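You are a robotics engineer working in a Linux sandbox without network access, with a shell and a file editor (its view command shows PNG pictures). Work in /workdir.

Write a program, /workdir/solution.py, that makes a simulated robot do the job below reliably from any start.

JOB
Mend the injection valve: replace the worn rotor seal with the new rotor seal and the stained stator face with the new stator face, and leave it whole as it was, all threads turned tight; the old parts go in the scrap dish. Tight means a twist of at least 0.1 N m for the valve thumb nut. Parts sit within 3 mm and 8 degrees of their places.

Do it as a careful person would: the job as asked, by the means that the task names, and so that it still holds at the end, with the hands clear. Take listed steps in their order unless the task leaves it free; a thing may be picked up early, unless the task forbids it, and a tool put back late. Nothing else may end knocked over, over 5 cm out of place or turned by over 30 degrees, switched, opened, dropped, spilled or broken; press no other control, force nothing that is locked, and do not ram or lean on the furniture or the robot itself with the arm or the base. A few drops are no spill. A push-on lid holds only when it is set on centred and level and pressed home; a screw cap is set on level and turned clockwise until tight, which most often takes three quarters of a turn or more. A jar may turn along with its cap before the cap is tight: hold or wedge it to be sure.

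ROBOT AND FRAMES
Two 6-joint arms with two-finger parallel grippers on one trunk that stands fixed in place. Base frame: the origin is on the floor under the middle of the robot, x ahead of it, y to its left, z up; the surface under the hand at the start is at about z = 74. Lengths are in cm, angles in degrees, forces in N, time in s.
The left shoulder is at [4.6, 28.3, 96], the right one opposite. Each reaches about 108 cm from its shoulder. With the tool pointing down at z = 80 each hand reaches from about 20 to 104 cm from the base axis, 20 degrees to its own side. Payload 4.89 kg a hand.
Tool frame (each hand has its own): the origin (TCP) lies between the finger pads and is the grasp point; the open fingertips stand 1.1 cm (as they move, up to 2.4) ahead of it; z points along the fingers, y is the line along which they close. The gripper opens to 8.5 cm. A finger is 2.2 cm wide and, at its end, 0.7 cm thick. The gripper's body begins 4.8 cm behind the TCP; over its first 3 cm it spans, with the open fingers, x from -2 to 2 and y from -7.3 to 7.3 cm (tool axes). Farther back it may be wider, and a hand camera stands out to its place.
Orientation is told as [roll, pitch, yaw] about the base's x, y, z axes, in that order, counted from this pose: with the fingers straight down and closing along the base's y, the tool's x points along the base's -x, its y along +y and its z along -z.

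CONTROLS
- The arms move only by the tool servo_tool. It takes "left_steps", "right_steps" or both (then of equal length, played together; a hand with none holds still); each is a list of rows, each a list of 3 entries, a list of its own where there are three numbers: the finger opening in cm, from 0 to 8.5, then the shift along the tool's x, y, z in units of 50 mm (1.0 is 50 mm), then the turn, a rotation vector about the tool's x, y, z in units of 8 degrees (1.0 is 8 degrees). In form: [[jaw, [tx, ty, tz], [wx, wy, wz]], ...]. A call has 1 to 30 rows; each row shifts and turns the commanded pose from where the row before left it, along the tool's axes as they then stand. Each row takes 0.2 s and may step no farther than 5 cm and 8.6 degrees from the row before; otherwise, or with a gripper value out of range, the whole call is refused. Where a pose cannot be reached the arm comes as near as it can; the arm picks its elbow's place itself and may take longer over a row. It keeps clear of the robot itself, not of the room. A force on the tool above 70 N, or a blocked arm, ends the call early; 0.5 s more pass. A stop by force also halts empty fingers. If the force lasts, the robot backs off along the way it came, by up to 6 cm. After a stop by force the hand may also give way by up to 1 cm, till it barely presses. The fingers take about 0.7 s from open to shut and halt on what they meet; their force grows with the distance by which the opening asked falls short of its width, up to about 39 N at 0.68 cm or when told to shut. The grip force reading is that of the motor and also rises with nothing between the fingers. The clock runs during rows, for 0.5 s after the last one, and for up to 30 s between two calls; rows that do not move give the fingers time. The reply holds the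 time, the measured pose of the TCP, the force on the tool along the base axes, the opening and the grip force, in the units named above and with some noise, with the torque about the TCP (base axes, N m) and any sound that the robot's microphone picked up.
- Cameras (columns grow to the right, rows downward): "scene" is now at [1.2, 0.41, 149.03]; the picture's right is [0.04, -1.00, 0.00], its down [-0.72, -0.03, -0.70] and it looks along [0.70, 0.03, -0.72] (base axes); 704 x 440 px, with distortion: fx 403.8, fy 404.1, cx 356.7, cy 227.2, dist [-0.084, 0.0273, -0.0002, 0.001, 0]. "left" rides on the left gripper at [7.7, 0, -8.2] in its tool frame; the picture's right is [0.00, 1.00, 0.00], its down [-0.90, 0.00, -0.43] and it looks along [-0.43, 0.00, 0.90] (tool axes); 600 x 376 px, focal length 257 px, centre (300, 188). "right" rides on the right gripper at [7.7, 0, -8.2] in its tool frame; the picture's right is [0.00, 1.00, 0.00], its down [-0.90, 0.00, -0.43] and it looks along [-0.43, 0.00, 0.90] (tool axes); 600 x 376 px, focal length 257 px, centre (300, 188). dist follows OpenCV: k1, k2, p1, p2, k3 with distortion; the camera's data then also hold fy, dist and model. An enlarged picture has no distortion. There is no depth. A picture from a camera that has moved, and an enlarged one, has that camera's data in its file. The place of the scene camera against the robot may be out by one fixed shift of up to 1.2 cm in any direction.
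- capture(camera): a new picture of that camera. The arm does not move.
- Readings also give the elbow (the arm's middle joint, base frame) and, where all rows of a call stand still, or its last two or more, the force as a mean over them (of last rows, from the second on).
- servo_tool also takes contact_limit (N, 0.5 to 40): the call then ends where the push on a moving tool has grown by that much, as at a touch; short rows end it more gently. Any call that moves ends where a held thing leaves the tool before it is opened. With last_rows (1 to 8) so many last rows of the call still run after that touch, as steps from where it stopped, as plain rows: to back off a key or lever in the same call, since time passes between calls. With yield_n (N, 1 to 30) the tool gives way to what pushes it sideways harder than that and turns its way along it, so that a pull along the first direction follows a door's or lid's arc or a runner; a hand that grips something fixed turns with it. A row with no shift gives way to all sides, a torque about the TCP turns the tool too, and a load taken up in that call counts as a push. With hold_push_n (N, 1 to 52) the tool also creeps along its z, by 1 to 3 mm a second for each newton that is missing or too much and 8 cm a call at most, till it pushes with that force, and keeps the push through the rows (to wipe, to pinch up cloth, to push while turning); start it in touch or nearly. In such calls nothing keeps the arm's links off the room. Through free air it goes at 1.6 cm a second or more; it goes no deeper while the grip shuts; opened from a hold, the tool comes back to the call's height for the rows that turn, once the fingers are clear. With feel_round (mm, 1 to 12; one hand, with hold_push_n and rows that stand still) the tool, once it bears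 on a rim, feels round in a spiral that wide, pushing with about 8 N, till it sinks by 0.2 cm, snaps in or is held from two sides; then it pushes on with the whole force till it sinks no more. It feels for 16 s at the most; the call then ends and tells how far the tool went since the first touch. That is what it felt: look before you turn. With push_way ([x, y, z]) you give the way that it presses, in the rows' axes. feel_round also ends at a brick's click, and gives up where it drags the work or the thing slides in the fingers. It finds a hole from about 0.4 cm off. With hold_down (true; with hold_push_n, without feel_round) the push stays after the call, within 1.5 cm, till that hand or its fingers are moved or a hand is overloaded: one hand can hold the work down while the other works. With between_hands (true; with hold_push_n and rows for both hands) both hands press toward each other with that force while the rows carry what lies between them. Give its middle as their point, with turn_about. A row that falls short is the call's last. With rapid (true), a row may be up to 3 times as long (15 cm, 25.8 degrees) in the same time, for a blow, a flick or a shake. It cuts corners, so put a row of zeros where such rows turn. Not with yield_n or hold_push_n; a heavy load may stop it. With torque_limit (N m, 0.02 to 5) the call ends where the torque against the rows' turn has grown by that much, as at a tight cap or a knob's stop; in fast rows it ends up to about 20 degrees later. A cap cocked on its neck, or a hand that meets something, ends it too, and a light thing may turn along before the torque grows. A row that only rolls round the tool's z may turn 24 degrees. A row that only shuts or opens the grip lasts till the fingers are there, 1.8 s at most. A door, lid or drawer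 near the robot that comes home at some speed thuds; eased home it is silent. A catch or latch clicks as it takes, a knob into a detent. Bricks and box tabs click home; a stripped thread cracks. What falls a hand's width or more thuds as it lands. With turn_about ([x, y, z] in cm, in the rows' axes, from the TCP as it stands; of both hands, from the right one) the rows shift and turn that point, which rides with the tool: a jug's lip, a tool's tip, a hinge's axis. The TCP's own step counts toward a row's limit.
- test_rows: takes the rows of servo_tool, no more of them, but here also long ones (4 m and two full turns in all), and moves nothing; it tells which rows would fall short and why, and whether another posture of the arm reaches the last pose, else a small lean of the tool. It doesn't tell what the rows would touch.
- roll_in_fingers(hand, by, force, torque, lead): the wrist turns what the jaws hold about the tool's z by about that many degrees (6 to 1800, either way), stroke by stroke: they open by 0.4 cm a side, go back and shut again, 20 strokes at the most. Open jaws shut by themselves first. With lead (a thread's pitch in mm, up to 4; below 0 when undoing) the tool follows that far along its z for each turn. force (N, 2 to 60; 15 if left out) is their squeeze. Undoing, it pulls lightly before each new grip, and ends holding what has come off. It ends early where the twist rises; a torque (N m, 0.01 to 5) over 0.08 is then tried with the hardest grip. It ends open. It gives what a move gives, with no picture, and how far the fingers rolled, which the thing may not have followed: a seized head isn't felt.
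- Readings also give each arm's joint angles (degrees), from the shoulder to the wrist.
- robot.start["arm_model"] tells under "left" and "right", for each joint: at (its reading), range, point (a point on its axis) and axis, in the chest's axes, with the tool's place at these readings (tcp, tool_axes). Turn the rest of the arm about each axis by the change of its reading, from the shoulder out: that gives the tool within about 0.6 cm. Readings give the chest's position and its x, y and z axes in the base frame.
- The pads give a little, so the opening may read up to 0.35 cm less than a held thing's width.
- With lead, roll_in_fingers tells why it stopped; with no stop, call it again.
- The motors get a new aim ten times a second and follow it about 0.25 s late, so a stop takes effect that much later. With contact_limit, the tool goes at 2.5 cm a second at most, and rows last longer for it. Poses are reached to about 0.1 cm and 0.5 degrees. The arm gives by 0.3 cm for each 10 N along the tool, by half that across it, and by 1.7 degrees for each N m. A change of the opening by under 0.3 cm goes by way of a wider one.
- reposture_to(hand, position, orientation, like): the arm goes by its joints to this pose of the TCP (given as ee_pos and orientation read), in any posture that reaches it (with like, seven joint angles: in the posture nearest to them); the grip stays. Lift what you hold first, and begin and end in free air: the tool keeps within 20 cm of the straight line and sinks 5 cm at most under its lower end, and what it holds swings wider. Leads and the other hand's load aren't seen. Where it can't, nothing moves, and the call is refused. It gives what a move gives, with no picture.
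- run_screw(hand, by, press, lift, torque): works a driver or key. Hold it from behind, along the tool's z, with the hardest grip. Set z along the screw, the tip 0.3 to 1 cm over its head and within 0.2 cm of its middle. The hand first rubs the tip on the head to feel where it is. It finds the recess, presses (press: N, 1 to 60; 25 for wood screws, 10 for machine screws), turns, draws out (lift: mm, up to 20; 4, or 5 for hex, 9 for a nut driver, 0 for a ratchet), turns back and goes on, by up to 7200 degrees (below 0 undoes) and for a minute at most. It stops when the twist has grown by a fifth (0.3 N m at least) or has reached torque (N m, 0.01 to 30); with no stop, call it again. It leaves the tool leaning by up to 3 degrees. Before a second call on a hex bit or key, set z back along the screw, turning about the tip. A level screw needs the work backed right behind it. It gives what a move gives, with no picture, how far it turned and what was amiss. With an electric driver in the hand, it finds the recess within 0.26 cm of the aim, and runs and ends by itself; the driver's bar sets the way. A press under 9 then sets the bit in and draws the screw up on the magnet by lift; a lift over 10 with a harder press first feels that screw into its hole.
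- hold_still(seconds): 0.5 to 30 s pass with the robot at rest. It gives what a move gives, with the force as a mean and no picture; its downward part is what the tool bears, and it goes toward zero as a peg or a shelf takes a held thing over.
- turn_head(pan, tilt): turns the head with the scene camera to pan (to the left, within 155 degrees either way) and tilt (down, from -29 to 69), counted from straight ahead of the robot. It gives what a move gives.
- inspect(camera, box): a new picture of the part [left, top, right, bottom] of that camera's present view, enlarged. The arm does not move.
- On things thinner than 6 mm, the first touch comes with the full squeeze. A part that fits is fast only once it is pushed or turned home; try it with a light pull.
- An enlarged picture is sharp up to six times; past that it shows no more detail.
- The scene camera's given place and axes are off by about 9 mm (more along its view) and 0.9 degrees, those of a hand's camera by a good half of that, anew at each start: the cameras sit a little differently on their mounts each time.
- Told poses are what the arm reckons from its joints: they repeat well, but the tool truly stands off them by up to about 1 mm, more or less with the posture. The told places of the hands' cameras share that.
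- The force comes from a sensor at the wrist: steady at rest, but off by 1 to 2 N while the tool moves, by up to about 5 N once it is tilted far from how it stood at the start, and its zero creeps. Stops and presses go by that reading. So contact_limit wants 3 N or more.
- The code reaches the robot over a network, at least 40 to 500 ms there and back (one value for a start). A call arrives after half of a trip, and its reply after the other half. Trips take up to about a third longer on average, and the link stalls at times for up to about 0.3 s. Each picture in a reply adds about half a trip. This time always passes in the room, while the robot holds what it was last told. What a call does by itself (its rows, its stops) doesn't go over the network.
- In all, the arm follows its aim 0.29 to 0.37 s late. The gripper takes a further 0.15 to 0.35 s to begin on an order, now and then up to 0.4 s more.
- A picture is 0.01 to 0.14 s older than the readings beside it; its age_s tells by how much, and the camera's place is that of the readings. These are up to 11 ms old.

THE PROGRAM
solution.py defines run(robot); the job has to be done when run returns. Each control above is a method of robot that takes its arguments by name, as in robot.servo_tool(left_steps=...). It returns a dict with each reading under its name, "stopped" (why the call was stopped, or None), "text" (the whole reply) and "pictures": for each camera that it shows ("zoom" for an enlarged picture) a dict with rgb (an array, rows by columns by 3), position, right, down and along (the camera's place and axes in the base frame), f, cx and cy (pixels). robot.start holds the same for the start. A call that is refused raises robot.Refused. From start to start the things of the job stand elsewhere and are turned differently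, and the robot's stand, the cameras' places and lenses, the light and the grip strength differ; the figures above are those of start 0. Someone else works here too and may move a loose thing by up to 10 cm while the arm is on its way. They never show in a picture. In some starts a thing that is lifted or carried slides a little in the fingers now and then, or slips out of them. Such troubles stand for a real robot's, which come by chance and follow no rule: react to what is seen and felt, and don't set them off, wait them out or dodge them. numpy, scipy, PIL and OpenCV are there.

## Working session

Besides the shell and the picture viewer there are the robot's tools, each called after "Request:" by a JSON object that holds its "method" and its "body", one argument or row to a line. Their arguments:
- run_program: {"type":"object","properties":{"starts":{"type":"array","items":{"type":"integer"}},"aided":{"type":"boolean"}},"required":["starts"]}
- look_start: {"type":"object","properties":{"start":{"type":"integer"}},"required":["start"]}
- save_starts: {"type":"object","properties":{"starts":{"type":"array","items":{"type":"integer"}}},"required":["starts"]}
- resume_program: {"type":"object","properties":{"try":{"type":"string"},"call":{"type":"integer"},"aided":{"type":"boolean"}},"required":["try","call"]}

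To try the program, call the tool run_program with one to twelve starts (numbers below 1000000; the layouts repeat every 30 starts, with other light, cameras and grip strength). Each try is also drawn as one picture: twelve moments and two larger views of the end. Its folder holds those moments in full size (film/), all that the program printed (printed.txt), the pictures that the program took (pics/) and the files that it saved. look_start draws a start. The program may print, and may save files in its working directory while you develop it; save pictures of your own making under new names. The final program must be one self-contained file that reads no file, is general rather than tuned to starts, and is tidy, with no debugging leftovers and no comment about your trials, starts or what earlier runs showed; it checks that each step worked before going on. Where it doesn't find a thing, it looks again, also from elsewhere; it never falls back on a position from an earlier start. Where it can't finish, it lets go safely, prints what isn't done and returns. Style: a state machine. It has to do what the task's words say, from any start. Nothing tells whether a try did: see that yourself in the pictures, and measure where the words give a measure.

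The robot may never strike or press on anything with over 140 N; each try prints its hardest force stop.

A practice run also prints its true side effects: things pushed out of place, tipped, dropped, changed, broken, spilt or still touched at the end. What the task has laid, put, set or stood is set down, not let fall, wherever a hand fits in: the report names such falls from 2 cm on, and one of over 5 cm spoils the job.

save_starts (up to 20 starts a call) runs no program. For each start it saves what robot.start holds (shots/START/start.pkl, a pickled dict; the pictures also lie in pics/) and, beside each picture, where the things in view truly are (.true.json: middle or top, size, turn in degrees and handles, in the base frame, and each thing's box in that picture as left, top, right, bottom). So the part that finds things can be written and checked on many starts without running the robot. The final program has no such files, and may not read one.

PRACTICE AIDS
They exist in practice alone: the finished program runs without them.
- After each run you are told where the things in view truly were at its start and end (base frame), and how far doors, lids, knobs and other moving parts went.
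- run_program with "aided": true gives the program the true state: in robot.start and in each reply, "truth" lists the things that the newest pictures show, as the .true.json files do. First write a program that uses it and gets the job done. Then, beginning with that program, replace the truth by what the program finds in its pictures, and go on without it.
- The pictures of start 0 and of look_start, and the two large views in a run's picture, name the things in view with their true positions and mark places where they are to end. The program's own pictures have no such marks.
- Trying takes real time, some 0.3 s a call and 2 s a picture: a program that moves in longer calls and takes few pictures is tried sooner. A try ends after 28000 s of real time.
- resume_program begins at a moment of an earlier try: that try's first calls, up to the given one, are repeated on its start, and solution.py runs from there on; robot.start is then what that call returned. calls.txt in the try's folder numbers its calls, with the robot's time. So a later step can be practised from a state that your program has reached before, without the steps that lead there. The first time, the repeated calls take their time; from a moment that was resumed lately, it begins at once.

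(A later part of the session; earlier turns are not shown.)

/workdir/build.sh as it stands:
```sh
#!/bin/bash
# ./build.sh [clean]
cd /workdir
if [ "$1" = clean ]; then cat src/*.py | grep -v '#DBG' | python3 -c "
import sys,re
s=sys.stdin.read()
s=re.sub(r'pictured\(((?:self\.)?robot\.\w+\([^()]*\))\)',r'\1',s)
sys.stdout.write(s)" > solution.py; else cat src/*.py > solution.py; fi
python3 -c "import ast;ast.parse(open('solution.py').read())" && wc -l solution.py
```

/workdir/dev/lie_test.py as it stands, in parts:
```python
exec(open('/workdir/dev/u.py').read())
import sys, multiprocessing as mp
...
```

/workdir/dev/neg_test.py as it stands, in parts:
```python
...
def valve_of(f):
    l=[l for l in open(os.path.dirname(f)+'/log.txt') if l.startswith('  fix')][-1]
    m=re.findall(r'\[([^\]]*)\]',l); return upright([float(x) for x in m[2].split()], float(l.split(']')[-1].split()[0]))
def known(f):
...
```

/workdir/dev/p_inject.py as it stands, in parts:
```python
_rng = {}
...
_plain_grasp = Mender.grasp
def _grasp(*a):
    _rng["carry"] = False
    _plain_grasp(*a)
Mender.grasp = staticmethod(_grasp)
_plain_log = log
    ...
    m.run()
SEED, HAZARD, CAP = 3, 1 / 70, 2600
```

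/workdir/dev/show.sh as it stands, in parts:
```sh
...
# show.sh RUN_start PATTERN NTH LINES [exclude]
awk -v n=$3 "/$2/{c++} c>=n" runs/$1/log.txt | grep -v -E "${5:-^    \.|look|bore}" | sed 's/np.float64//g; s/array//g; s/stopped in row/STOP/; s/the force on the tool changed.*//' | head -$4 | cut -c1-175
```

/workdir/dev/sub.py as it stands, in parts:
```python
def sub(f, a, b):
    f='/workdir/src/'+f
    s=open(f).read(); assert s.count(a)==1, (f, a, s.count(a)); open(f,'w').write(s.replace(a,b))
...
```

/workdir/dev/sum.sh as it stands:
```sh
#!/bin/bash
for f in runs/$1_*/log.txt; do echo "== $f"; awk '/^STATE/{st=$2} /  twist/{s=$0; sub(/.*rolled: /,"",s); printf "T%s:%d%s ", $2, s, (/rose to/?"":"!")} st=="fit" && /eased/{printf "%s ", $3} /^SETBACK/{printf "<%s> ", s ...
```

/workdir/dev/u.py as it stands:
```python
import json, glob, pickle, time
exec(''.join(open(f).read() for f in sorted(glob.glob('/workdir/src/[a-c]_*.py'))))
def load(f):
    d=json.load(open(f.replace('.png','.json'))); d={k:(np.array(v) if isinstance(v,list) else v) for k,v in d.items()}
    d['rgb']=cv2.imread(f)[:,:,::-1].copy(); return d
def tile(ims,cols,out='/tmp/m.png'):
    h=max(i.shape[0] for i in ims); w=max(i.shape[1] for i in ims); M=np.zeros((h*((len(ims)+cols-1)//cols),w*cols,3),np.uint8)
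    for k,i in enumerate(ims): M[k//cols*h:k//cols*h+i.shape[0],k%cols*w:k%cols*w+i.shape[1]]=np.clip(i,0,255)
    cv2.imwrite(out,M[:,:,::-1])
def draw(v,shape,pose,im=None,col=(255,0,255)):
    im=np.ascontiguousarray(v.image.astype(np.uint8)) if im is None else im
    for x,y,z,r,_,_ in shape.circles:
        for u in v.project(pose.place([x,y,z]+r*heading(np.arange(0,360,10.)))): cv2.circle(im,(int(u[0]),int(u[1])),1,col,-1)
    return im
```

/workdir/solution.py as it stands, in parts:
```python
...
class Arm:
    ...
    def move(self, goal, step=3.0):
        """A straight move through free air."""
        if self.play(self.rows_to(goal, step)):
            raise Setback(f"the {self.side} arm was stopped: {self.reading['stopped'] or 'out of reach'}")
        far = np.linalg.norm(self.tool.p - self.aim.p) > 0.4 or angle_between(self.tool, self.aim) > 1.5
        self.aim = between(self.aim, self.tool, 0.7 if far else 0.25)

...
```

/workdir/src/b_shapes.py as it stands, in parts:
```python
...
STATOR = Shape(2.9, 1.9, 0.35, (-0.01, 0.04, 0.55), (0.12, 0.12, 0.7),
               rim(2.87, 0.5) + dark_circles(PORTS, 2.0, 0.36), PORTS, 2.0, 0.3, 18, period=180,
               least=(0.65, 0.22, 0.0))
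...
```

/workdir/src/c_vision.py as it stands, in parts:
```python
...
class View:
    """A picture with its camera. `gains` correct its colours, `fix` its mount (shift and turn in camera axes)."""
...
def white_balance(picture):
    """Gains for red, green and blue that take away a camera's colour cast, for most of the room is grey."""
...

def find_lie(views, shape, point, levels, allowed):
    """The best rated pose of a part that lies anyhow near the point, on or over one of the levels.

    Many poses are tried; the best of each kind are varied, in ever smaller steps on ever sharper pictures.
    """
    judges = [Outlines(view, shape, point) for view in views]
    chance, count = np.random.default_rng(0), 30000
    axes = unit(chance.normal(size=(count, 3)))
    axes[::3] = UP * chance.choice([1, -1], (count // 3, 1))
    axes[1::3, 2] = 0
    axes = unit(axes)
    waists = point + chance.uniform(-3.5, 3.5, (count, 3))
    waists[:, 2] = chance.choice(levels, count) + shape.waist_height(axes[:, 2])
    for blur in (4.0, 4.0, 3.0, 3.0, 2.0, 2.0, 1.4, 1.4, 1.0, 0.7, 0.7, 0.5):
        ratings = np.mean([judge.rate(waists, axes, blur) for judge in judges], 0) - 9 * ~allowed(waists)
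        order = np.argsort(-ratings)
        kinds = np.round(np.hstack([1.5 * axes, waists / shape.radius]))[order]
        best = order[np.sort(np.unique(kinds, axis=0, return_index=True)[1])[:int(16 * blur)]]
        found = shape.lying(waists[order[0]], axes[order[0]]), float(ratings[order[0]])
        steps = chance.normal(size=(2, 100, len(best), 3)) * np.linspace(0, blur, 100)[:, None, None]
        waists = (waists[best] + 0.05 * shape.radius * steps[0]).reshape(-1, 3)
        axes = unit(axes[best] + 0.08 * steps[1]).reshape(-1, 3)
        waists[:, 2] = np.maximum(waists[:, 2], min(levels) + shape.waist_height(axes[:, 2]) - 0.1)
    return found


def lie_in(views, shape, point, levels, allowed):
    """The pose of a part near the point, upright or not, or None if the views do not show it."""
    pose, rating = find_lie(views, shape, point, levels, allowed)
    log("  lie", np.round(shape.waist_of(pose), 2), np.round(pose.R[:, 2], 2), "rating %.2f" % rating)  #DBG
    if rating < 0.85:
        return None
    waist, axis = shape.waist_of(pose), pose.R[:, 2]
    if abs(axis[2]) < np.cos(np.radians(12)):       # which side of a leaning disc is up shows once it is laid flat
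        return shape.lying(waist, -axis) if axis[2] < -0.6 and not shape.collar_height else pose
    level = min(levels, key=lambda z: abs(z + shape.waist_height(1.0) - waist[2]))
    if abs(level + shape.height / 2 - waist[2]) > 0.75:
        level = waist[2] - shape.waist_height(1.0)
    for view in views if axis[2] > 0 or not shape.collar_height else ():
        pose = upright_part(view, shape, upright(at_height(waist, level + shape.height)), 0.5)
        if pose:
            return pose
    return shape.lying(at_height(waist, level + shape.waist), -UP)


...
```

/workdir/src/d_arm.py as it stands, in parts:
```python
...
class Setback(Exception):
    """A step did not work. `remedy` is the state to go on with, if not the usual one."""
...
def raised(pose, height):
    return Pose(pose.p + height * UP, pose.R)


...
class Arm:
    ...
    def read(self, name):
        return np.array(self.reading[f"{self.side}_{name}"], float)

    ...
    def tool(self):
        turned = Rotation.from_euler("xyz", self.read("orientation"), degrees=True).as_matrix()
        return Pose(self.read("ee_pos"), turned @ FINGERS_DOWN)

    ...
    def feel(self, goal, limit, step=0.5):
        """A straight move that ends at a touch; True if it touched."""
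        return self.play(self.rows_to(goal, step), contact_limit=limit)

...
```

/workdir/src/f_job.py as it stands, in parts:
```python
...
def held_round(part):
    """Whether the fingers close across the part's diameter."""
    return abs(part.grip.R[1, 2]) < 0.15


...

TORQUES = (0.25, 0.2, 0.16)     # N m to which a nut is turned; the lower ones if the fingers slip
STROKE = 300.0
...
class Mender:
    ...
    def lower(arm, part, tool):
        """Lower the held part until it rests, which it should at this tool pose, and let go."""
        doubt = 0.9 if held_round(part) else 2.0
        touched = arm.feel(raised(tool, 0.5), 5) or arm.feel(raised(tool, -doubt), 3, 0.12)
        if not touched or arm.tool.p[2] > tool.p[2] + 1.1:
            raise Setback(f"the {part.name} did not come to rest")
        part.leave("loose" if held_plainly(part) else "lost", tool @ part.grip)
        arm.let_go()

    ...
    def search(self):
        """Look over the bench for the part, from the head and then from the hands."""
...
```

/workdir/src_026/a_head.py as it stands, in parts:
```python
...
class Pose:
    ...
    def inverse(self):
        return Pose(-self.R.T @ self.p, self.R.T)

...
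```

```bash
cd /workdir; cat > /tmp/t.py <<'EOF'
exec(open('/workdir/dev/u.py').read())
import re
np.set_printoptions(precision=2,suppress=True,linewidth=200)
def log(*a): print(*a)
R='runs/026_start121'
line=[l for l in open(R+'/log.txt') if l.startswith('  fix')][1]
m=re.findall(r'\[([^\]]*)\]',line); fix=np.array([float(x) for x in m[0].split()]+[np.radians(float(x)) for x in m[1].split()])
g=white_balance(load(R+'/pics/000_left.png'))
views=[View(load(R+'/pics/%d_zoom.png'%n),g,fix) for n in (642,646,650)]
src=open('/workdir/src/c_vision.py').read(); src=src[src.index('def find_lie'):src.index('def lie_in')]
src=src.replace("        found =","        print(blur,len(best),[(np.round(waists[k],1).tolist(),np.round(axes[k],2).tolist(),round(ratings[k],2)) for k in best[:2]], 'edge', [(i,round(ratings[k],2)) for i,k in enumerate(best) if abs(axes[k][1])>0.95][:3])\n        found =")
exec(src)
pose,r=find_lie(views,STATOR,np.array([71,22,76.5]),[74.55],lambda w:np.ones(len(w),bool))
EOF
python3 /tmp/t.py | sed 's/np.float64//g'
```

```text
4.0 64 [([70.0, 21.6, 75.5], [0.0, 0.0, 1.0], (1.53)), ([70.0, 21.6, 75.5], [-0.0, -0.0, -1.0], (1.53))] edge [(43, (1.01)), (45, (1.01))]
4.0 64 [([70.1, 21.6, 75.8], [-0.15, 0.04, -0.99], (1.56)), ([70.0, 21.5, 75.8], [0.08, 0.09, 0.99], (1.55))] edge []
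3.0 48 [([70.0, 21.6, 75.9], [-0.17, 0.02, -0.98], (1.27)), ([70.5, 22.7, 76.9], [-0.01, -0.46, 0.89], (1.27))] edge []
3.0 48 [([70.0, 21.5, 75.9], [0.18, -0.02, 0.98], (1.27)), ([70.0, 21.6, 75.9], [-0.18, 0.03, -0.98], (1.27))] edge []
2.0 32 [([70.5, 22.7, 76.9], [-0.03, 0.45, -0.89], (0.96)), ([70.6, 22.7, 76.9], [-0.0, -0.45, 0.89], (0.95))] edge []
2.0 32 [([70.5, 22.7, 76.9], [-0.03, 0.45, -0.89], (0.96)), ([70.6, 22.7, 77.0], [0.01, -0.46, 0.89], (0.96))] edge []
1.4 22 [([70.6, 22.7, 76.9], [-0.05, 0.44, -0.9], (0.74)), ([70.6, 22.7, 77.1], [0.04, -0.45, 0.89], (0.74))] edge []
1.4 22 [([70.6, 22.7, 77.0], [0.04, -0.44, 0.9], (0.74)), ([70.6, 22.7, 76.9], [-0.06, 0.43, -0.9], (0.74))] edge []
1.0 16 [([70.6, 22.7, 77.0], [0.06, -0.43, 0.9], (0.61)), ([70.6, 22.7, 76.9], [-0.06, 0.43, -0.9], (0.6))] edge []
0.7 11 [([70.6, 22.7, 77.0], [0.07, -0.43, 0.9], (0.52)), ([70.6, 22.7, 76.9], [-0.07, 0.43, -0.9], (0.51))] edge []
0.7 11 [([70.6, 22.7, 77.0], [0.07, -0.43, 0.9], (0.52)), ([70.6, 22.7, 76.9], [-0.07, 0.42, -0.9], (0.51))] edge []
0.5 8 [([70.6, 22.7, 77.0], [0.07, -0.43, 0.9], (0.47)), ([70.5, 22.6, 76.9], [-0.08, 0.41, -0.91], (0.47))] edge []
```

```bash
cd /workdir; cat > /tmp/e3.py <<'EOF'
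exec(open('/workdir/dev/sub.py').read())
sub('c_vision.py','''        best = order[np.sort(np.unique(kinds, axis=0, return_index=True)[1])[:int(16 * blur)]]
''','''        unlike = order[np.sort(np.unique(kinds, axis=0, return_index=True)[1])]
        slants = np.digitize(np.abs(axes[unlike, 2]), (0.3, 0.9))       # on its side, leaning or flat
        best = np.concatenate([unlike[slants == slant][:int(7 * blur)] for slant in range(3)])
''')
sub('f_job.py','''        doubt = 0.9 if held_round(part) else 2.0
        touched = arm.feel(raised(tool, 0.5), 5) or arm.feel(raised(tool, -doubt), 3, 0.12)
        if not touched or arm.tool.p[2] > tool.p[2] + 1.1:
            raise Setback(f"the {part.name} did not come to rest")
''','''        if not (arm.feel(raised(tool, 0.5), 5) or arm.feel(raised(tool, -2.9), 3, 0.12)):
            raise Setback(f"the {part.name} did not come to rest")
        early = arm.tool.p[2] - tool.p[2]
        if early > 1.1:     # it hangs lower in the fingers than was thought, or something lies under it
            part.grip = raised(tool, min(early, part.shape.height)).inverse() @ tool @ part.grip
            raise Setback(f"the {part.name} came to rest too high")
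''')
EOF
python3 /tmp/e3.py; python3 /tmp/t.py | sed 's/np.float64//g' | tail -4; python3 dev/lie_test.py 2>&1 | tail -22; python3 dev/neg_test.py known
```

```text
1.0 21 [([70.7, 23.0, 77.5], [0.05, 1.0, -0.02], (1.19)), ([70.7, 23.0, 77.5], [-0.05, -1.0, 0.01], (1.18))] edge [(0, (1.19)), (1, (1.18)), (2, (1.06))]
0.7 12 [([70.7, 23.0, 77.6], [0.05, 1.0, -0.02], (1.11)), ([70.7, 23.0, 77.5], [-0.05, -1.0, 0.01], (1.11))] edge [(0, (1.11)), (1, (1.11)), (2, (0.98))]
0.7 12 [([70.7, 23.0, 77.6], [0.05, 1.0, -0.02], (1.11)), ([70.7, 23.0, 77.5], [-0.05, -1.0, 0.02], (1.11))] edge [(0, (1.11)), (1, (1.11)), (2, (0.98))]
0.5 9 [([70.7, 23.0, 77.6], [0.05, 1.0, -0.03], (1.05)), ([70.7, 23.0, 77.5], [-0.05, -1.0, 0.03], (1.05))] edge [(0, (1.05)), (1, (1.05)), (2, (0.93))]
015/12/s05.pkl stator   err [ 0.2 -0.1  0.3] tilt 176/180 r 1.52 n3 1.4s
016/3/s05.pkl stator   err [0.2 0.1 0.4] tilt 178/0 r 1.48 n3 1.5s
016/6/s05.pkl stator   err [0.1 0.  0.4] tilt 1/180 r 1.53 n3 1.5s
016/9/s07.pkl worn rot err [-0.1  0.1  0. ] tilt 9/0 r 1.24 n3 1.9s
69 good of 73
[1.01, 1.15, 1.16, 1.19, 1.28, 1.32, 1.33, 1.35, 1.35, 1.36, 1.36, 1.37, 1.37, 1.38, 1.39, 1.39, 1.39, 1.39, 1.4, 1.4, 1.41, 1.43, 1.44, 1.45, 1.46, 1.48, 1.48, 1.48, 1.5, 1.52, 1.54, 1.55, 1.56, 1.57, 1.57, 1.57, 1.58, 1.58, 1.58, 1.58, 1.6, 1.6, 1.61, 1.61, 1.62, 1.62, 1.64, 1.65, 1.69, 1.73, 1.74, 1.76, 1.77, 1.77, 1.78, 1.78, 1.79, 1.81, 1.81, 1.81, 1.82, 1.83, 1.83, 1.84, 1.86, 1.86, 1.87, 1.92, 1.94]
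015/12/s01.pkl new roto err [ 0.1 -0.1 -0.1] tilt 178/180 r 1.83 n3 1.9s
336
new rotor seal [(0.46, 0.22, 3), (0.36, 0.05, 3), (0.35, 0.08, 3), (0.34, 0.05, 3), (0.33, 0.05, 2), (0.33, 0.04, 3), (0.33, 0.11, 3), (0.3, 0.01, 2)]
new stator face [(0.63, 0.39, 3), (0.62, 0.42, 3), (0.59, 0.46, 3), (0.59, 0.3, 3), (0.57, 0.43, 3), (0.48, 0.77, 3), (0.47, 0.39, 3), (0.46, 0.93, 3)]
stator [(0.66, 0.47, 3), (0.64, 0.5, 3), (0.63, 0.51, 3), (0.61, 0.49, 3), (0.55, 0.42, 3), (0.53, 0.49, 3), (0.5, 0.56, 3), (0.49, 0.87, 3)]
stained stator face [(0.44, 0.1, 3), (0.41, 0.35, 3), (0.39, 0.06, 3), (0.36, 0.12, 3), (0.35, 0.13, 2), (0.32, 0.33, 3), (0.32, 0.02, 3), (0.31, 0.0, 3)]
worn rotor seal [(0.68, 0.69, 2), (0.68, 0.6, 2), (0.66, 0.74, 2), (0.65, 0.95, 3), (0.64, 0.94, 3), (0.64, 0.96, 3), (0.64, 0.96, 3), (0.6, 0.17, 3)]
nut [(0.13, 0.45, 3), (0.11, 0.4, 3), (0.09, 0.03, 3), (0.0, 0.56, 3), (-0.02, 0.05, 3), (-0.03, 0.08, 3), (-0.04, 0.0, 2), (-0.13, 0.14, 3)]
```

```bash
cd /workdir; ./build.sh
```

```text
2044 solution.py
```

Request:
{"method": "run_program", "body": {
  "starts": [122,120,247,281,245,218,150,224,272,279,193,183],
  "aided": true
}}

```text
start 122: the program ran to its end; ended at 909 s after 563 calls; force stops 0; side effects: none; picture: runs/031_start122/film.png
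truly, at the start (base frame, cm): new rotor seal middle [52.3, 28.0, 75.2], turned -103.0 degrees; new stator face middle [63.1, 17.9, 75.6], turned -102.0 degrees; valve stator middle [66.5, 5.0, 84.5], turned -90.0 degrees; valve thumb nut middle [66.5, 7.1, 86.4], turned -90.0 degrees; valve thumb nut middle [66.5, 2.9, 86.4], turned -90.0 degrees; stained stator face middle [66.5, 5.0, 82.6], turned -90.0 degrees; scrap dish top [71.0, -14.5, 75.0], turned -90.0 degrees; scrap dish middle [71.0, -14.5, 75.8], turned -90.0 degrees; valve body middle [66.5, 5.0, 80.7], turned -90.0 degrees; valve kit tray middle [63.5, 5.0, 74.5], turned -90.0 degrees
truly, at the end (base frame, cm): new stator face middle [66.4, 5.0, 82.6], turned -90.0 degrees; valve stator middle [66.4, 5.0, 84.5], turned -90.0 degrees; valve thumb nut middle [66.5, 7.1, 86.4], turned 114.0 degrees; valve thumb nut middle [66.5, 2.9, 86.4], turned 118.0 degrees; worn rotor seal middle [71.2, -10.6, 75.6], turned -90.0 degrees; stained stator face middle [71.1, -16.0, 76.0], turned -127.0 degrees; scrap dish top [71.0, -14.5, 75.0], turned -90.0 degrees
Setback: the stator slipped out
The valve is mended.

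start 120: the program ran to its end; ended at 868 s after 539 calls; force stops 0; side effects: none; picture: runs/031_start120/film.png
truly, at the start (base frame, cm): new rotor seal middle [70.3, 14.9, 75.2], turned -44.0 degrees; new stator face middle [61.9, 6.8, 75.6], turned 148.0 degrees; valve stator middle [76.5, 0.0, 84.5], turned -90.0 degrees; valve thumb nut middle [76.5, 2.1, 86.4], turned -90.0 degrees; valve thumb nut middle [76.5, -2.1, 86.4], turned -90.0 degrees; stained stator face middle [76.5, 0.0, 82.6], turned -90.0 degrees; scrap dish top [81.0, -19.5, 75.0], turned -90.0 degrees; scrap dish middle [81.0, -19.5, 75.8], turned -90.0 degrees
truly, at the end (base frame, cm): new rotor seal middle [76.5, 0.0, 82.2], turned 30.0 degrees; new stator face middle [76.5, 0.0, 82.6], turned 90.0 degrees; valve stator middle [76.5, 0.0, 84.5], turned -90.0 degrees; valve thumb nut middle [76.5, 2.1, 86.4], turned 147.0 degrees; valve thumb nut middle [76.5, -2.1, 86.4], turned 24.0 degrees; worn rotor seal middle [81.0, -15.5, 75.6], turned -90.0 degrees; stained stator face middle [81.0, -21.0, 76.0], turned -53.0 degrees; scrap dish top [81.0, -19.5, 75.0], turned -90.0 degrees
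The valve is mended.

start 247: the program ran to its end; ended at 809 s after 517 calls; force stops 0; side effects: none; picture: runs/031_start247/film.png
truly, at the start (base frame, cm): new rotor seal middle [61.2, -10.9, 75.2], turned -173.0 degrees; new stator face middle [72.0, 5.4, 75.6], turned -12.0 degrees; valve stator middle [71.5, -10.0, 84.5], turned -90.0 degrees; valve thumb nut middle [71.5, -7.9, 86.4], turned -90.0 degrees; valve thumb nut middle [71.5, -12.1, 86.4], turned -90.0 degrees; stained stator face middle [71.5, -10.0, 82.6], turned -90.0 degrees; scrap dish top [76.0, -29.5, 75.0], turned -90.0 degrees; scrap dish middle [76.0, -29.5, 75.8], turned -90.0 degrees; valve body middle [71.5, -10.0, 80.7], turned -90.0 degrees; valve kit tray middle [68.5, -10.0, 74.5], turned -90.0 degrees
truly, at the end (base frame, cm): new rotor seal middle [71.5, -10.0, 82.2], turned -91.0 degrees; new stator face middle [71.5, -10.0, 82.6], turned -90.0 degrees; valve stator middle [71.6, -10.0, 84.5], turned -90.0 degrees; valve thumb nut middle [71.5, -7.9, 86.4], turned 61.0 degrees; valve thumb nut middle [71.5, -12.1, 86.4], turned 104.0 degrees; worn rotor seal middle [76.2, -25.5, 75.6], turned -97.0 degrees; stained stator face middle [76.1, -30.9, 76.0], turned -52.0 degrees; scrap dish top [76.0, -29.5, 75.0], turned -90.0 degrees
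The valve is mended.

start 281: the program ran to its end; ended at 896 s after 547 calls; force stops 0; side effects: none; picture: runs/031_start281/film.png
truly, at the start (base frame, cm): new rotor seal middle [66.7, 13.1, 75.2], turned 5.0 degrees; new stator face middle [53.8, -0.5, 75.6], turned 120.0 degrees; valve stator middle [66.5, 0.0, 84.5], turned -90.0 degrees; valve thumb nut middle [66.5, 2.1, 86.4], turned -90.0 degrees; valve thumb nut middle [66.5, -2.1, 86.4], turned -90.0 degrees; stained stator face middle [66.5, 0.0, 82.6], turned -90.0 degrees; scrap dish top [71.0, -19.5, 75.0], turned -90.0 degrees; scrap dish middle [71.0, -19.5, 75.8], turned -90.0 degrees; valve body middle [66.5, 0.0, 80.7], turned -90.0 degrees; valve kit tray middle [63.5, 0.0, 74.5], turned -90.0 degrees
truly, at the end (base frame, cm): new rotor seal middle [66.5, 0.0, 82.2], turned 151.0 degrees; new stator face middle [66.6, 0.0, 82.6], turned 90.0 degrees; valve stator middle [66.6, -0.1, 84.5], turned -90.0 degrees; valve thumb nut middle [66.5, 2.1, 86.4], turned 113.0 degrees; valve thumb nut middle [66.5, -2.1, 86.4], turned 110.0 degrees; worn rotor seal middle [71.1, -15.4, 75.6], turned -98.0 degrees; stained stator face middle [71.1, -20.9, 76.0], turned -52.0 degrees; scrap dish top [71.0, -19.5, 75.0], turned -90.0 degrees
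Setback: the new rotor seal slipped out
The valve is mended.

start 245: the program ran to its end; ended at 928 s after 523 calls; force stops 0; side effects: none; picture: runs/031_start245/film.png
truly, at the start (base frame, cm): new rotor seal middle [55.9, 13.3, 75.2], turned 80.0 degrees; new stator face middle [71.8, 23.5, 75.6], turned 138.0 degrees; valve stator middle [71.5, 10.0, 84.5], turned -90.0 degrees; valve thumb nut middle [71.5, 12.1, 86.4], turned -90.0 degrees; valve thumb nut middle [71.5, 7.9, 86.4], turned -90.0 degrees; stained stator face middle [71.5, 10.0, 82.6], turned -90.0 degrees; scrap dish top [76.0, -9.5, 75.0], turned -90.0 degrees; scrap dish middle [76.0, -9.5, 75.8], turned -90.0 degrees; valve body middle [71.5, 10.0, 80.7], turned -90.0 degrees; valve kit tray middle [68.5, 10.0, 74.5], turned -90.0 degrees
truly, at the end (base frame, cm): new stator face middle [71.5, 10.1, 82.6], turned 89.0 degrees; valve stator middle [71.5, 10.1, 84.5], turned -90.0 degrees; valve thumb nut middle [71.5, 12.1, 86.4], turned 117.0 degrees; valve thumb nut middle [71.5, 7.9, 86.4], turned 126.0 degrees; worn rotor seal middle [76.0, -5.6, 75.6], turned -90.0 degrees; stained stator face middle [76.1, -10.9, 76.0], turned -128.0 degrees; scrap dish top [76.0, -9.5, 75.0], turned -90.0 degrees
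The valve is mended.

start 218: the program ran to its end; ended at 920 s after 548 calls; force stops 0; side effects: none; picture: runs/031_start218/film.png
truly, at the start (base frame, cm): new rotor seal middle [75.8, -5.5, 75.2], turned 4.0 degrees; new stator face middle [57.9, 19.7, 75.6], turned 57.0 degrees; valve stator middle [66.5, -5.0, 84.5], turned -90.0 degrees; valve thumb nut middle [66.5, -2.9, 86.4], turned -90.0 degrees; valve thumb nut middle [66.5, -7.1, 86.4], turned -90.0 degrees; stained stator face middle [66.5, -5.0, 82.6], turned -90.0 degrees; scrap dish top [71.0, -24.5, 75.0], turned -90.0 degrees; scrap dish middle [71.0, -24.5, 75.8], turned -90.0 degrees; valve body middle [66.5, -5.0, 80.7], turned -90.0 degrees; valve kit tray middle [63.5, -5.0, 74.5], turned -90.0 degrees
truly, at the end (base frame, cm): new rotor seal middle [66.5, -5.0, 82.2], turned -90.0 degrees; new stator face middle [66.5, -4.9, 82.6], turned 89.0 degrees; valve stator middle [66.5, -4.9, 84.5], turned -91.0 degrees; valve thumb nut middle [66.5, -2.9, 86.4], turned 120.0 degrees; valve thumb nut middle [66.5, -7.1, 86.4], turned 83.0 degrees; worn rotor seal middle [71.1, -20.6, 75.6], turned -98.0 degrees; stained stator face middle [71.0, -26.0, 76.0], turned -52.0 degrees; scrap dish top [71.0, -24.5, 75.0], turned -90.0 degrees
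The valve is mended.

start 150: the program ran to its end; ended at 857 s after 528 calls; force stops 0; side effects: none; picture: runs/031_start150/film.png
truly, at the start (base frame, cm): new rotor seal middle [70.3, 14.9, 75.2], turned -44.0 degrees; new stator face middle [61.9, 6.8, 75.6], turned 148.0 degrees; valve stator middle [76.5, 0.0, 84.5], turned -90.0 degrees; valve thumb nut middle [76.5, 2.1, 86.4], turned -90.0 degrees; valve thumb nut middle [76.5, -2.1, 86.4], turned -90.0 degrees; stained stator face middle [76.5, 0.0, 82.6], turned -90.0 degrees; scrap dish top [81.0, -19.5, 75.0], turned -90.0 degrees; scrap dish middle [81.0, -19.5, 75.8], turned -90.0 degrees; valve body middle [76.5, 0.0, 80.7], turned -90.0 degrees; valve kit tray middle [73.5, 0.0, 74.5], turned -90.0 degrees
truly, at the end (base frame, cm): new rotor seal middle [76.4, 0.0, 82.2], turned 31.0 degrees; new stator face middle [76.4, 0.0, 82.6], turned 90.0 degrees; valve stator middle [76.4, 0.0, 84.5], turned -89.0 degrees; valve thumb nut middle [76.4, 2.1, 86.4], turned 122.0 degrees; valve thumb nut middle [76.4, -2.1, 86.4], turned 86.0 degrees; worn rotor seal middle [81.0, -15.5, 75.6], turned -98.0 degrees; stained stator face middle [81.0, -20.9, 76.0], turned -53.0 degrees; scrap dish top [81.0, -19.5, 75.0], turned -90.0 degrees
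The valve is mended.

start 224: the program ran to its end; ended at 1027 s after 554 calls; force stops 0; side effects: none; picture: runs/031_start224/film.png
truly, at the start (base frame, cm): new rotor seal middle [75.2, 13.5, 75.2], turned 123.0 degrees; new stator face middle [64.5, 15.1, 75.6], turned 62.0 degrees; valve stator middle [76.5, -10.0, 84.5], turned -90.0 degrees; valve thumb nut middle [76.5, -7.9, 86.4], turned -90.0 degrees; valve thumb nut middle [76.5, -12.1, 86.4], turned -90.0 degrees; stained stator face middle [76.5, -10.0, 82.6], turned -90.0 degrees; scrap dish top [81.0, -29.5, 75.0], turned -90.0 degrees; scrap dish middle [81.0, -29.5, 75.8], turned -90.0 degrees; valve body middle [76.5, -10.0, 80.7], turned -90.0 degrees
truly, at the end (base frame, cm): new rotor seal middle [76.5, -10.0, 82.2], turned 151.0 degrees; new stator face middle [76.5, -10.0, 82.6], turned 90.0 degrees; valve stator middle [76.4, -10.0, 84.5], turned -90.0 degrees; valve thumb nut middle [76.5, -7.9, 86.4], turned 110.0 degrees; valve thumb nut middle [76.5, -12.1, 86.4], turned -154.0 degrees; worn rotor seal middle [81.0, -25.7, 75.6], turned -97.0 degrees; stained stator face middle [81.0, -31.0, 76.0], turned -128.0 degrees; scrap dish top [81.0, -29.5, 75.0], turned -90.0 degrees
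Setback: the stator slipped out
The valve is mended.

start 272: the program ran to its end; ended at 1020 s after 553 calls; force stops 0; side effects: none; picture: runs/031_start272/film.png
truly, at the start (base frame, cm): new rotor seal middle [52.3, 28.0, 75.2], turned -103.0 degrees; new stator face middle [63.1, 17.9, 75.6], turned -102.0 degrees; valve stator middle [66.5, 5.0, 84.5], turned -90.0 degrees; valve thumb nut middle [66.5, 7.1, 86.4], turned -90.0 degrees; valve thumb nut middle [66.5, 2.9, 86.4], turned -90.0 degrees; stained stator face middle [66.5, 5.0, 82.6], turned -90.0 degrees; scrap dish top [71.0, -14.5, 75.0], turned -90.0 degrees; valve body middle [66.5, 5.0, 80.7], turned -90.0 degrees; valve kit tray middle [63.5, 5.0, 74.5], turned -90.0 degrees; scrap dish middle [71.0, -14.5, 75.8], turned -90.0 degrees
truly, at the end (base frame, cm): new stator face middle [66.5, 5.0, 82.6], turned -90.0 degrees; valve stator middle [66.4, 5.0, 84.5], turned -90.0 degrees; valve thumb nut middle [66.5, 7.1, 86.4], turned 117.0 degrees; valve thumb nut middle [66.5, 2.9, 86.4], turned 117.0 degrees; worn rotor seal middle [71.1, -10.4, 75.6], turned -82.0 degrees; stained stator face middle [71.1, -15.9, 76.0], turned -127.0 degrees; scrap dish top [71.0, -14.5, 75.0], turned -90.0 degrees
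Setback: the first thumb nut is not where it was
The valve is mended.

start 279: the program ran to its end; ended at 1020 s after 518 calls; force stops 0; side effects: none; picture: runs/031_start279/film.png
truly, at the start (base frame, cm): new rotor seal middle [51.1, 16.1, 75.2], turned -152.0 degrees; new stator face middle [61.1, 12.0, 75.6], turned 66.0 degrees; valve stator middle [66.5, -10.0, 84.5], turned -90.0 degrees; valve thumb nut middle [66.5, -7.9, 86.4], turned -90.0 degrees; valve thumb nut middle [66.5, -12.1, 86.4], turned -90.0 degrees; stained stator face middle [66.5, -10.0, 82.6], turned -90.0 degrees; scrap dish top [71.0, -29.5, 75.0], turned -90.0 degrees; scrap dish middle [71.0, -29.5, 75.8], turned -90.0 degrees; valve body middle [66.5, -10.0, 80.7], turned -90.0 degrees; valve kit tray middle [63.5, -10.0, 74.5], turned -90.0 degrees
truly, at the end (base frame, cm): new rotor seal middle [66.4, -10.1, 82.2], turned -90.0 degrees; new stator face middle [66.4, -10.1, 82.6], turned 90.0 degrees; valve stator middle [66.4, -10.0, 84.5], turned -90.0 degrees; valve thumb nut middle [66.5, -7.9, 86.4], turned 115.0 degrees; valve thumb nut middle [66.5, -12.1, 86.4], turned 128.0 degrees; worn rotor seal middle [71.0, -25.6, 75.6], turned -97.0 degrees; stained stator face middle [71.0, -31.0, 76.0], turned -53.0 degrees; scrap dish top [71.0, -29.5, 75.0], turned -90.0 degrees; scrap dish middle [71.0, -29.5, 75.8], turned -90.0 degrees
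The valve is mended.

start 193: the program ran to its end; ended at 968 s after 544 calls; force stops 0; side effects: none; picture: runs/031_start193/film.png
truly, at the start (base frame, cm): new rotor seal middle [66.3, 28.7, 75.2], turned 132.0 degrees; new stator face middle [63.2, 19.2, 75.6], turned -9.0 degrees; valve stator middle [71.5, 5.0, 84.5], turned -90.0 degrees; valve thumb nut middle [71.5, 7.1, 86.4], turned -90.0 degrees; valve thumb nut middle [71.5, 2.9, 86.4], turned -90.0 degrees; stained stator face middle [71.5, 5.0, 82.6], turned -90.0 degrees; scrap dish top [76.0, -14.5, 75.0], turned -90.0 degrees; valve body middle [71.5, 5.0, 80.7], turned -90.0 degrees; valve kit tray middle [68.5, 5.0, 74.5], turned -90.0 degrees; scrap dish middle [76.0, -14.5, 75.8], turned -90.0 degrees; injection valve leaflet middle [96.9, 16.8, 87.3], turned -89.0 degrees
truly, at the end (base frame, cm): new stator face middle [71.5, 5.1, 82.6], turned -90.0 degrees; valve stator middle [71.5, 5.0, 84.5], turned -90.0 degrees; valve thumb nut middle [71.5, 7.1, 86.4], turned 113.0 degrees; valve thumb nut middle [71.5, 2.9, 86.4], turned 153.0 degrees; worn rotor seal middle [76.1, -10.5, 75.6], turned -90.0 degrees; stained stator face middle [76.0, -16.0, 76.0], turned -127.0 degrees; scrap dish top [76.0, -14.5, 75.0], turned -90.0 degrees
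Setback: the second thumb nut is not where it was
The valve is mended.

start 183: the program ran to its end; ended at 851 s after 521 calls; force stops 0; side effects: none; picture: runs/031_start183/film.png
truly, at the start (base frame, cm): new rotor seal middle [50.2, -2.3, 75.2], turned -66.0 degrees; new stator face middle [59.9, 15.5, 75.6], turned 151.0 degrees; valve stator middle [66.5, -10.0, 84.5], turned -90.0 degrees; valve thumb nut middle [66.5, -7.9, 86.4], turned -90.0 degrees; valve thumb nut middle [66.5, -12.1, 86.4], turned -90.0 degrees; stained stator face middle [66.5, -10.0, 82.6], turned -90.0 degrees; scrap dish top [71.0, -29.5, 75.0], turned -90.0 degrees; scrap dish middle [71.0, -29.5, 75.8], turned -90.0 degrees
truly, at the end (base frame, cm): new rotor seal middle [66.5, -9.9, 82.2], turned 31.0 degrees; new stator face middle [66.4, -9.9, 82.6], turned 90.0 degrees; valve stator middle [66.4, -9.9, 84.5], turned -90.0 degrees; valve thumb nut middle [66.5, -7.9, 86.4], turned 121.0 degrees; valve thumb nut middle [66.5, -12.1, 86.4], turned 100.0 degrees; worn rotor seal middle [71.1, -25.4, 75.6], turned 96.0 degrees; stained stator face middle [71.0, -30.9, 76.0], turned -52.0 degrees; scrap dish top [71.0, -29.5, 75.0], turned -90.0 degrees; scrap dish middle [71.0, -29.5, 75.8], turned -90.0 degrees
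The valve is mended.
```

```bash
cd /workdir; grep -l UNEXPECTED runs/031_*/log.txt; dev/sum.sh 031; python3 - <<'EOF'
import glob,numpy as np,collections,re
np.set_printoptions(precision=2,suppress=True,linewidth=200)
T=collections.defaultdict(list); L=collections.defaultdict(list)
for f in glob.glob('runs/031_*/log.txt'):
    prev=None
    for l in open(f):
        if l.startswith('  look'): prev=l
        if l.startswith('  tone'):
            k=l[7:l.index(')')+1]; T[k].append(eval(l[l.index('['):]))
            m=re.search(r'share (\S+) marks (\S+) like (\S+)',prev); L[k].append([float(x) for x in m.groups()])
for k in T:
    print(k,len(T[k])); print(np.hstack([np.percentile(T[k],[0,5,50,95,100],axis=0),np.percentile(L[k],[0,5,50,95,100],axis=0)]))
EOF
```

```text
== runs/031_start120/log.txt
-0.0 -0.01 -0.03 0.61 T0.25:135! T0.2:1 @0.01 0.59 T0.25:135! T0.2:27 @0.0 
== runs/031_start122/log.txt
-0.01 -0.05 <the stator slipped out> -0.01 0.6 T0.25:135! T0.2:0 @0.0 0.59 T0.25:51 @-0.01 
== runs/031_start150/log.txt
0.02 -0.01 0.0 0.62 T0.25:135! T0.2:35 @-0.02 0.62 T0.25:135! T0.2:20 @-0.01 
== runs/031_start183/log.txt
-0.04 0.01 0.03 0.59 T0.25:51 @-0.03 0.59 T0.25:45 @0.0 
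== runs/031_start193/log.txt
0.04 -0.03 0.0 0.61 T0.25:20 @-0.03 <the second thumb nut is not where it was> 0.58 T0.25:19 @0.0 
== runs/031_start218/log.txt
-0.06 -0.0 -0.0 0.63 T0.25:135! T0.2:42 @-0.02 0.59 T0.25:46 @0.0 
== runs/031_start224/log.txt
<the stator slipped out> -0.06 0.01 0.02 0.6 T0.25:135! T0.2:1 @0.0 0.61 T0.25:135! T0.2:0 @0.0 
== runs/031_start245/log.txt
-0.01 -0.03 0.02 0.62 T0.25:46 @0.0 0.63 T0.25:8 @0.0 
== runs/031_start247/log.txt
-0.01 -0.02 0.03 0.59 T0.25:16 @0.0 0.61 T0.25:16 @0.03 
== runs/031_start272/log.txt
-0.02 -0.02 0.0 <the first thumb nut is not where it was> 0.61 T0.25:51 @0.01 0.6 T0.25:135! T0.2:0 @-0.01 
== runs/031_start279/log.txt
-0.09 -0.05 -0.04 0.62 T0.25:135! T0.2:135! T0.16:0 @0.03 0.64 T0.25:46 @0.0 
== runs/031_start281/log.txt
<the new rotor seal slipped out> -0.04 -0.03 0.03 0.59 T0.25:20 @0.01 0.58 T0.25:20 @0.0 
(-0.01, 0.04, 0.55) 107
[[-0.07 -0.1   0.23  0.72  0.23  0.29]
 [-0.05 -0.06  0.34  0.78  0.27  0.46]
 [ 0.    0.03  0.53  1.    0.37  0.88]
 [ 0.08  0.08  0.83  1.    0.4   0.94]
 [ 0.11  0.1   1.19  1.    0.41  0.95]]
(0.24, -0.8, 0.2) 79
[[-0.   -0.92 -0.08  0.61  0.    0.36]
 [ 0.12 -0.87  0.14  0.76  0.    0.97]
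 [ 0.2  -0.78  0.39  0.97  0.    1.  ]
 [ 0.26 -0.68  0.51  1.    0.    1.  ]
 [ 0.28 -0.34  0.71  1.    0.    1.  ]]
(0.29, -0.31, 0.05) 36
[[ 0.27 -0.56  0.01  0.97  0.24  0.74]
 [ 0.28 -0.54  0.02  0.97  0.31  0.8 ]
 [ 0.32 -0.45  0.4   1.    0.48  0.9 ]
 [ 0.37 -0.36  0.57  1.    0.48  0.96]
 [ 0.37 -0.35  0.59  1.    0.48  0.96]]
(0.02, 0.03, -0.7) 36
[[ 0.01 -0.07 -0.48  0.59  0.07  0.52]
 [ 0.02 -0.06 -0.46  0.6   0.09  0.57]
 [ 0.04  0.01 -0.42  0.98  0.12  0.97]
 [ 0.11  0.03 -0.35  1.    0.18  0.99]
 [ 0.11  0.04 -0.34  1.    0.18  0.99]]
(0.16, -0.23, 0.5) 38
[[ 0.07 -0.27  0.19  0.53  0.3   0.79]
 [ 0.08 -0.26  0.25  0.62  0.31  0.82]
 [ 0.12 -0.2   0.45  0.8   0.47  0.91]
 [ 0.15 -0.14  0.65  1.02  0.49  1.  ]
 [ 0.15 -0.13  0.67  1.02  0.49  1.  ]]
(0.0, -0.01, 0.8) 36
[[-0.04 -0.05  0.53  0.72  0.16  0.77]
 [-0.03 -0.05  0.59  0.75  0.28  0.84]
 [ 0.   -0.    0.76  0.93  0.47  0.95]
 [ 0.03  0.03  0.87  1.    0.48  0.97]
 [ 0.04  0.03  0.93  1.    0.49  0.98]]
```

```bash
cd /workdir; for r in 020 021 022 023 024 025 026 031; do dev/sum.sh $r 2>/dev/null; done | grep -o "T0.25[^@]*@" | sed -E 's/:[0-9]+ /:ok /g; s/:135!/!/g' | sort | uniq -c | sort -rn; grep -h -B3 -A3 "twist" runs/031_start279/log.txt | cut -c1-260 | head -30
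```

```text
     63 T0.25! T0.2:ok @
     52 T0.25:ok @
      1 T0.25! T0.2! T0.16:ok @
    .r t766 n5  [66.47, -7.96, 88.35] [-0.2, 0.0, 19.8] e [0.   0.   0.01] F [1.2, 0.0, -1.0] Mz 0.03 w 2.88
    .r t767 n1  [66.47, -7.96, 88.35] [-0.2, 0.0, 19.9] e [-0.02  0.02 -0.02] F [1.1, -0.2, -1.1] Mz 0.03 w 2.88
    .r t768 n1  [66.56, -7.99, 88.44] [0.3, -0.3, 18.3] e [ 0.07 -0.01  0.07] F [1.4, 0.2, -1.1] Mz 0.02 w 2.88
  twist 0.25 ['time: 787.4', 'fingers rolled: 135.0', 'strokes: 3']
  twist 0.2 ['time: 822.7', 'fingers rolled: 135.0', 'strokes: 4']
  twist 0.16 ['time: 836.5', 'fingers rolled: 0.0', 'strokes: 2', 'stopped: the twist at the wrist rose to the torque asked for']
    .r t838 n1  [66.5, -7.95, 88.42] [0.0, 0.2, -88.4] e [ 0.   -0.01  0.  ] F [0.9, -1.0, -1.3] Mz 0.02 w 3.32
    .r t840 n2  [66.5, -7.95, 90.72] [0.0, 0.2, -88.4] e [ 0.   -0.01  0.  ] F [0.9, -0.5, -1.7] Mz 0.01 w 3.32
    .r t842 n1  [66.49, -7.95, 91.0] [0.0, 0.2, -88.4] e [-0.    0.03 -0.02] F [1.2, -0.8, -1.9] Mz 0.02 w 0.0
--
    .r t976 n4  [66.46, -12.23, 88.32] [-0.2, -0.3, 16.6] e [-0.01  0.   -0.01] F [0.4, -0.4, -0.7] Mz 0.03 w 2.92
    .r t977 n1  [66.47, -12.15, 88.4] [-0.1, -0.2, 16.7] e [0.01 0.02 0.03] F [0.0, -0.1, -1.4] Mz 0.02 w 2.92
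    .r t978 n1  [66.5, -12.16, 88.4] [0.0, 0.1, 15.0] e [0.04 0.01 0.03] F [0.2, -0.2, -0.8] Mz 0.02 w 2.92
  twist 0.25 ['time: 995.7', 'fingers rolled: 46.0', 'strokes: 2', 'stopped: the twist at the wrist rose to the torque asked for']
    .r t998 n1  [66.48, -12.17, 88.4] [-0.1, 0.0, 3.7] e [ 0.    0.   -0.01] F [0.5, -0.4, -1.0] Mz 0.02 w 3.36
    .r t999 n2  [66.46, -12.18, 90.72] [0.0, 0.0, 3.7] e [-0.02 -0.01  0.01] F [0.9, -0.6, -1.7] Mz 0.01 w 3.36
    .r t1001 n1  [66.48, -12.19, 91.01] [-0.1, 0.0, 3.7] e [ 0.02 -0.02 -0.01] F [1.0, 0.0, -1.3] Mz 0.03 w 0.0
```

```bash
cd /workdir; sed -i 's/^TORQUES = (0.25, 0.2, 0.16)     #/TORQUES = (0.25, 0.2, 0.16, 0.13)       #/' src/f_job.py; grep -n "^TORQUES" src/f_job.py
python3 - <<'EOF'
s=open('/workdir/dev/p_inject.py').read()
s=s.replace('''def _grasp(*a):
    _rng["carry"] = False
    _plain_grasp(*a)
''','''def _grasp(arm, part, pose, width=None):
    _rng["carry"] = False
    key = ("shallow", part.name, _rng["m"].goal)
    shallow = (_rng["m"].state_name in ("lift_off", "pick_up") and part.shape.height > 1.5 and pose.tilt < 3 and key not in _rng
               and _rng["rng"].random() < SHALLOW)
    if shallow:
        _rng[key] = True
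        arm.move(raised(arm.aim, 1.2)); pose = raised(pose, 1.2)
        log("INJECT shallow", part.name)
    _plain_grasp(arm, part, pose, width)
''').replace('SEED, HAZARD, CAP = 3, 1 / 70, 2600','SEED, HAZARD, CAP, SHALLOW = 4, 1 / 110, 2600, 0.2')
open('/workdir/dev/p_inject.py','w').write(s)
EOF
./build.sh; cat dev/p_inject.py >> solution.py
```

```text
74:TORQUES = (0.25, 0.2, 0.16, 0.13)       # N m to which a nut is turned; the lower ones if the fingers slip
2044 solution.py
```

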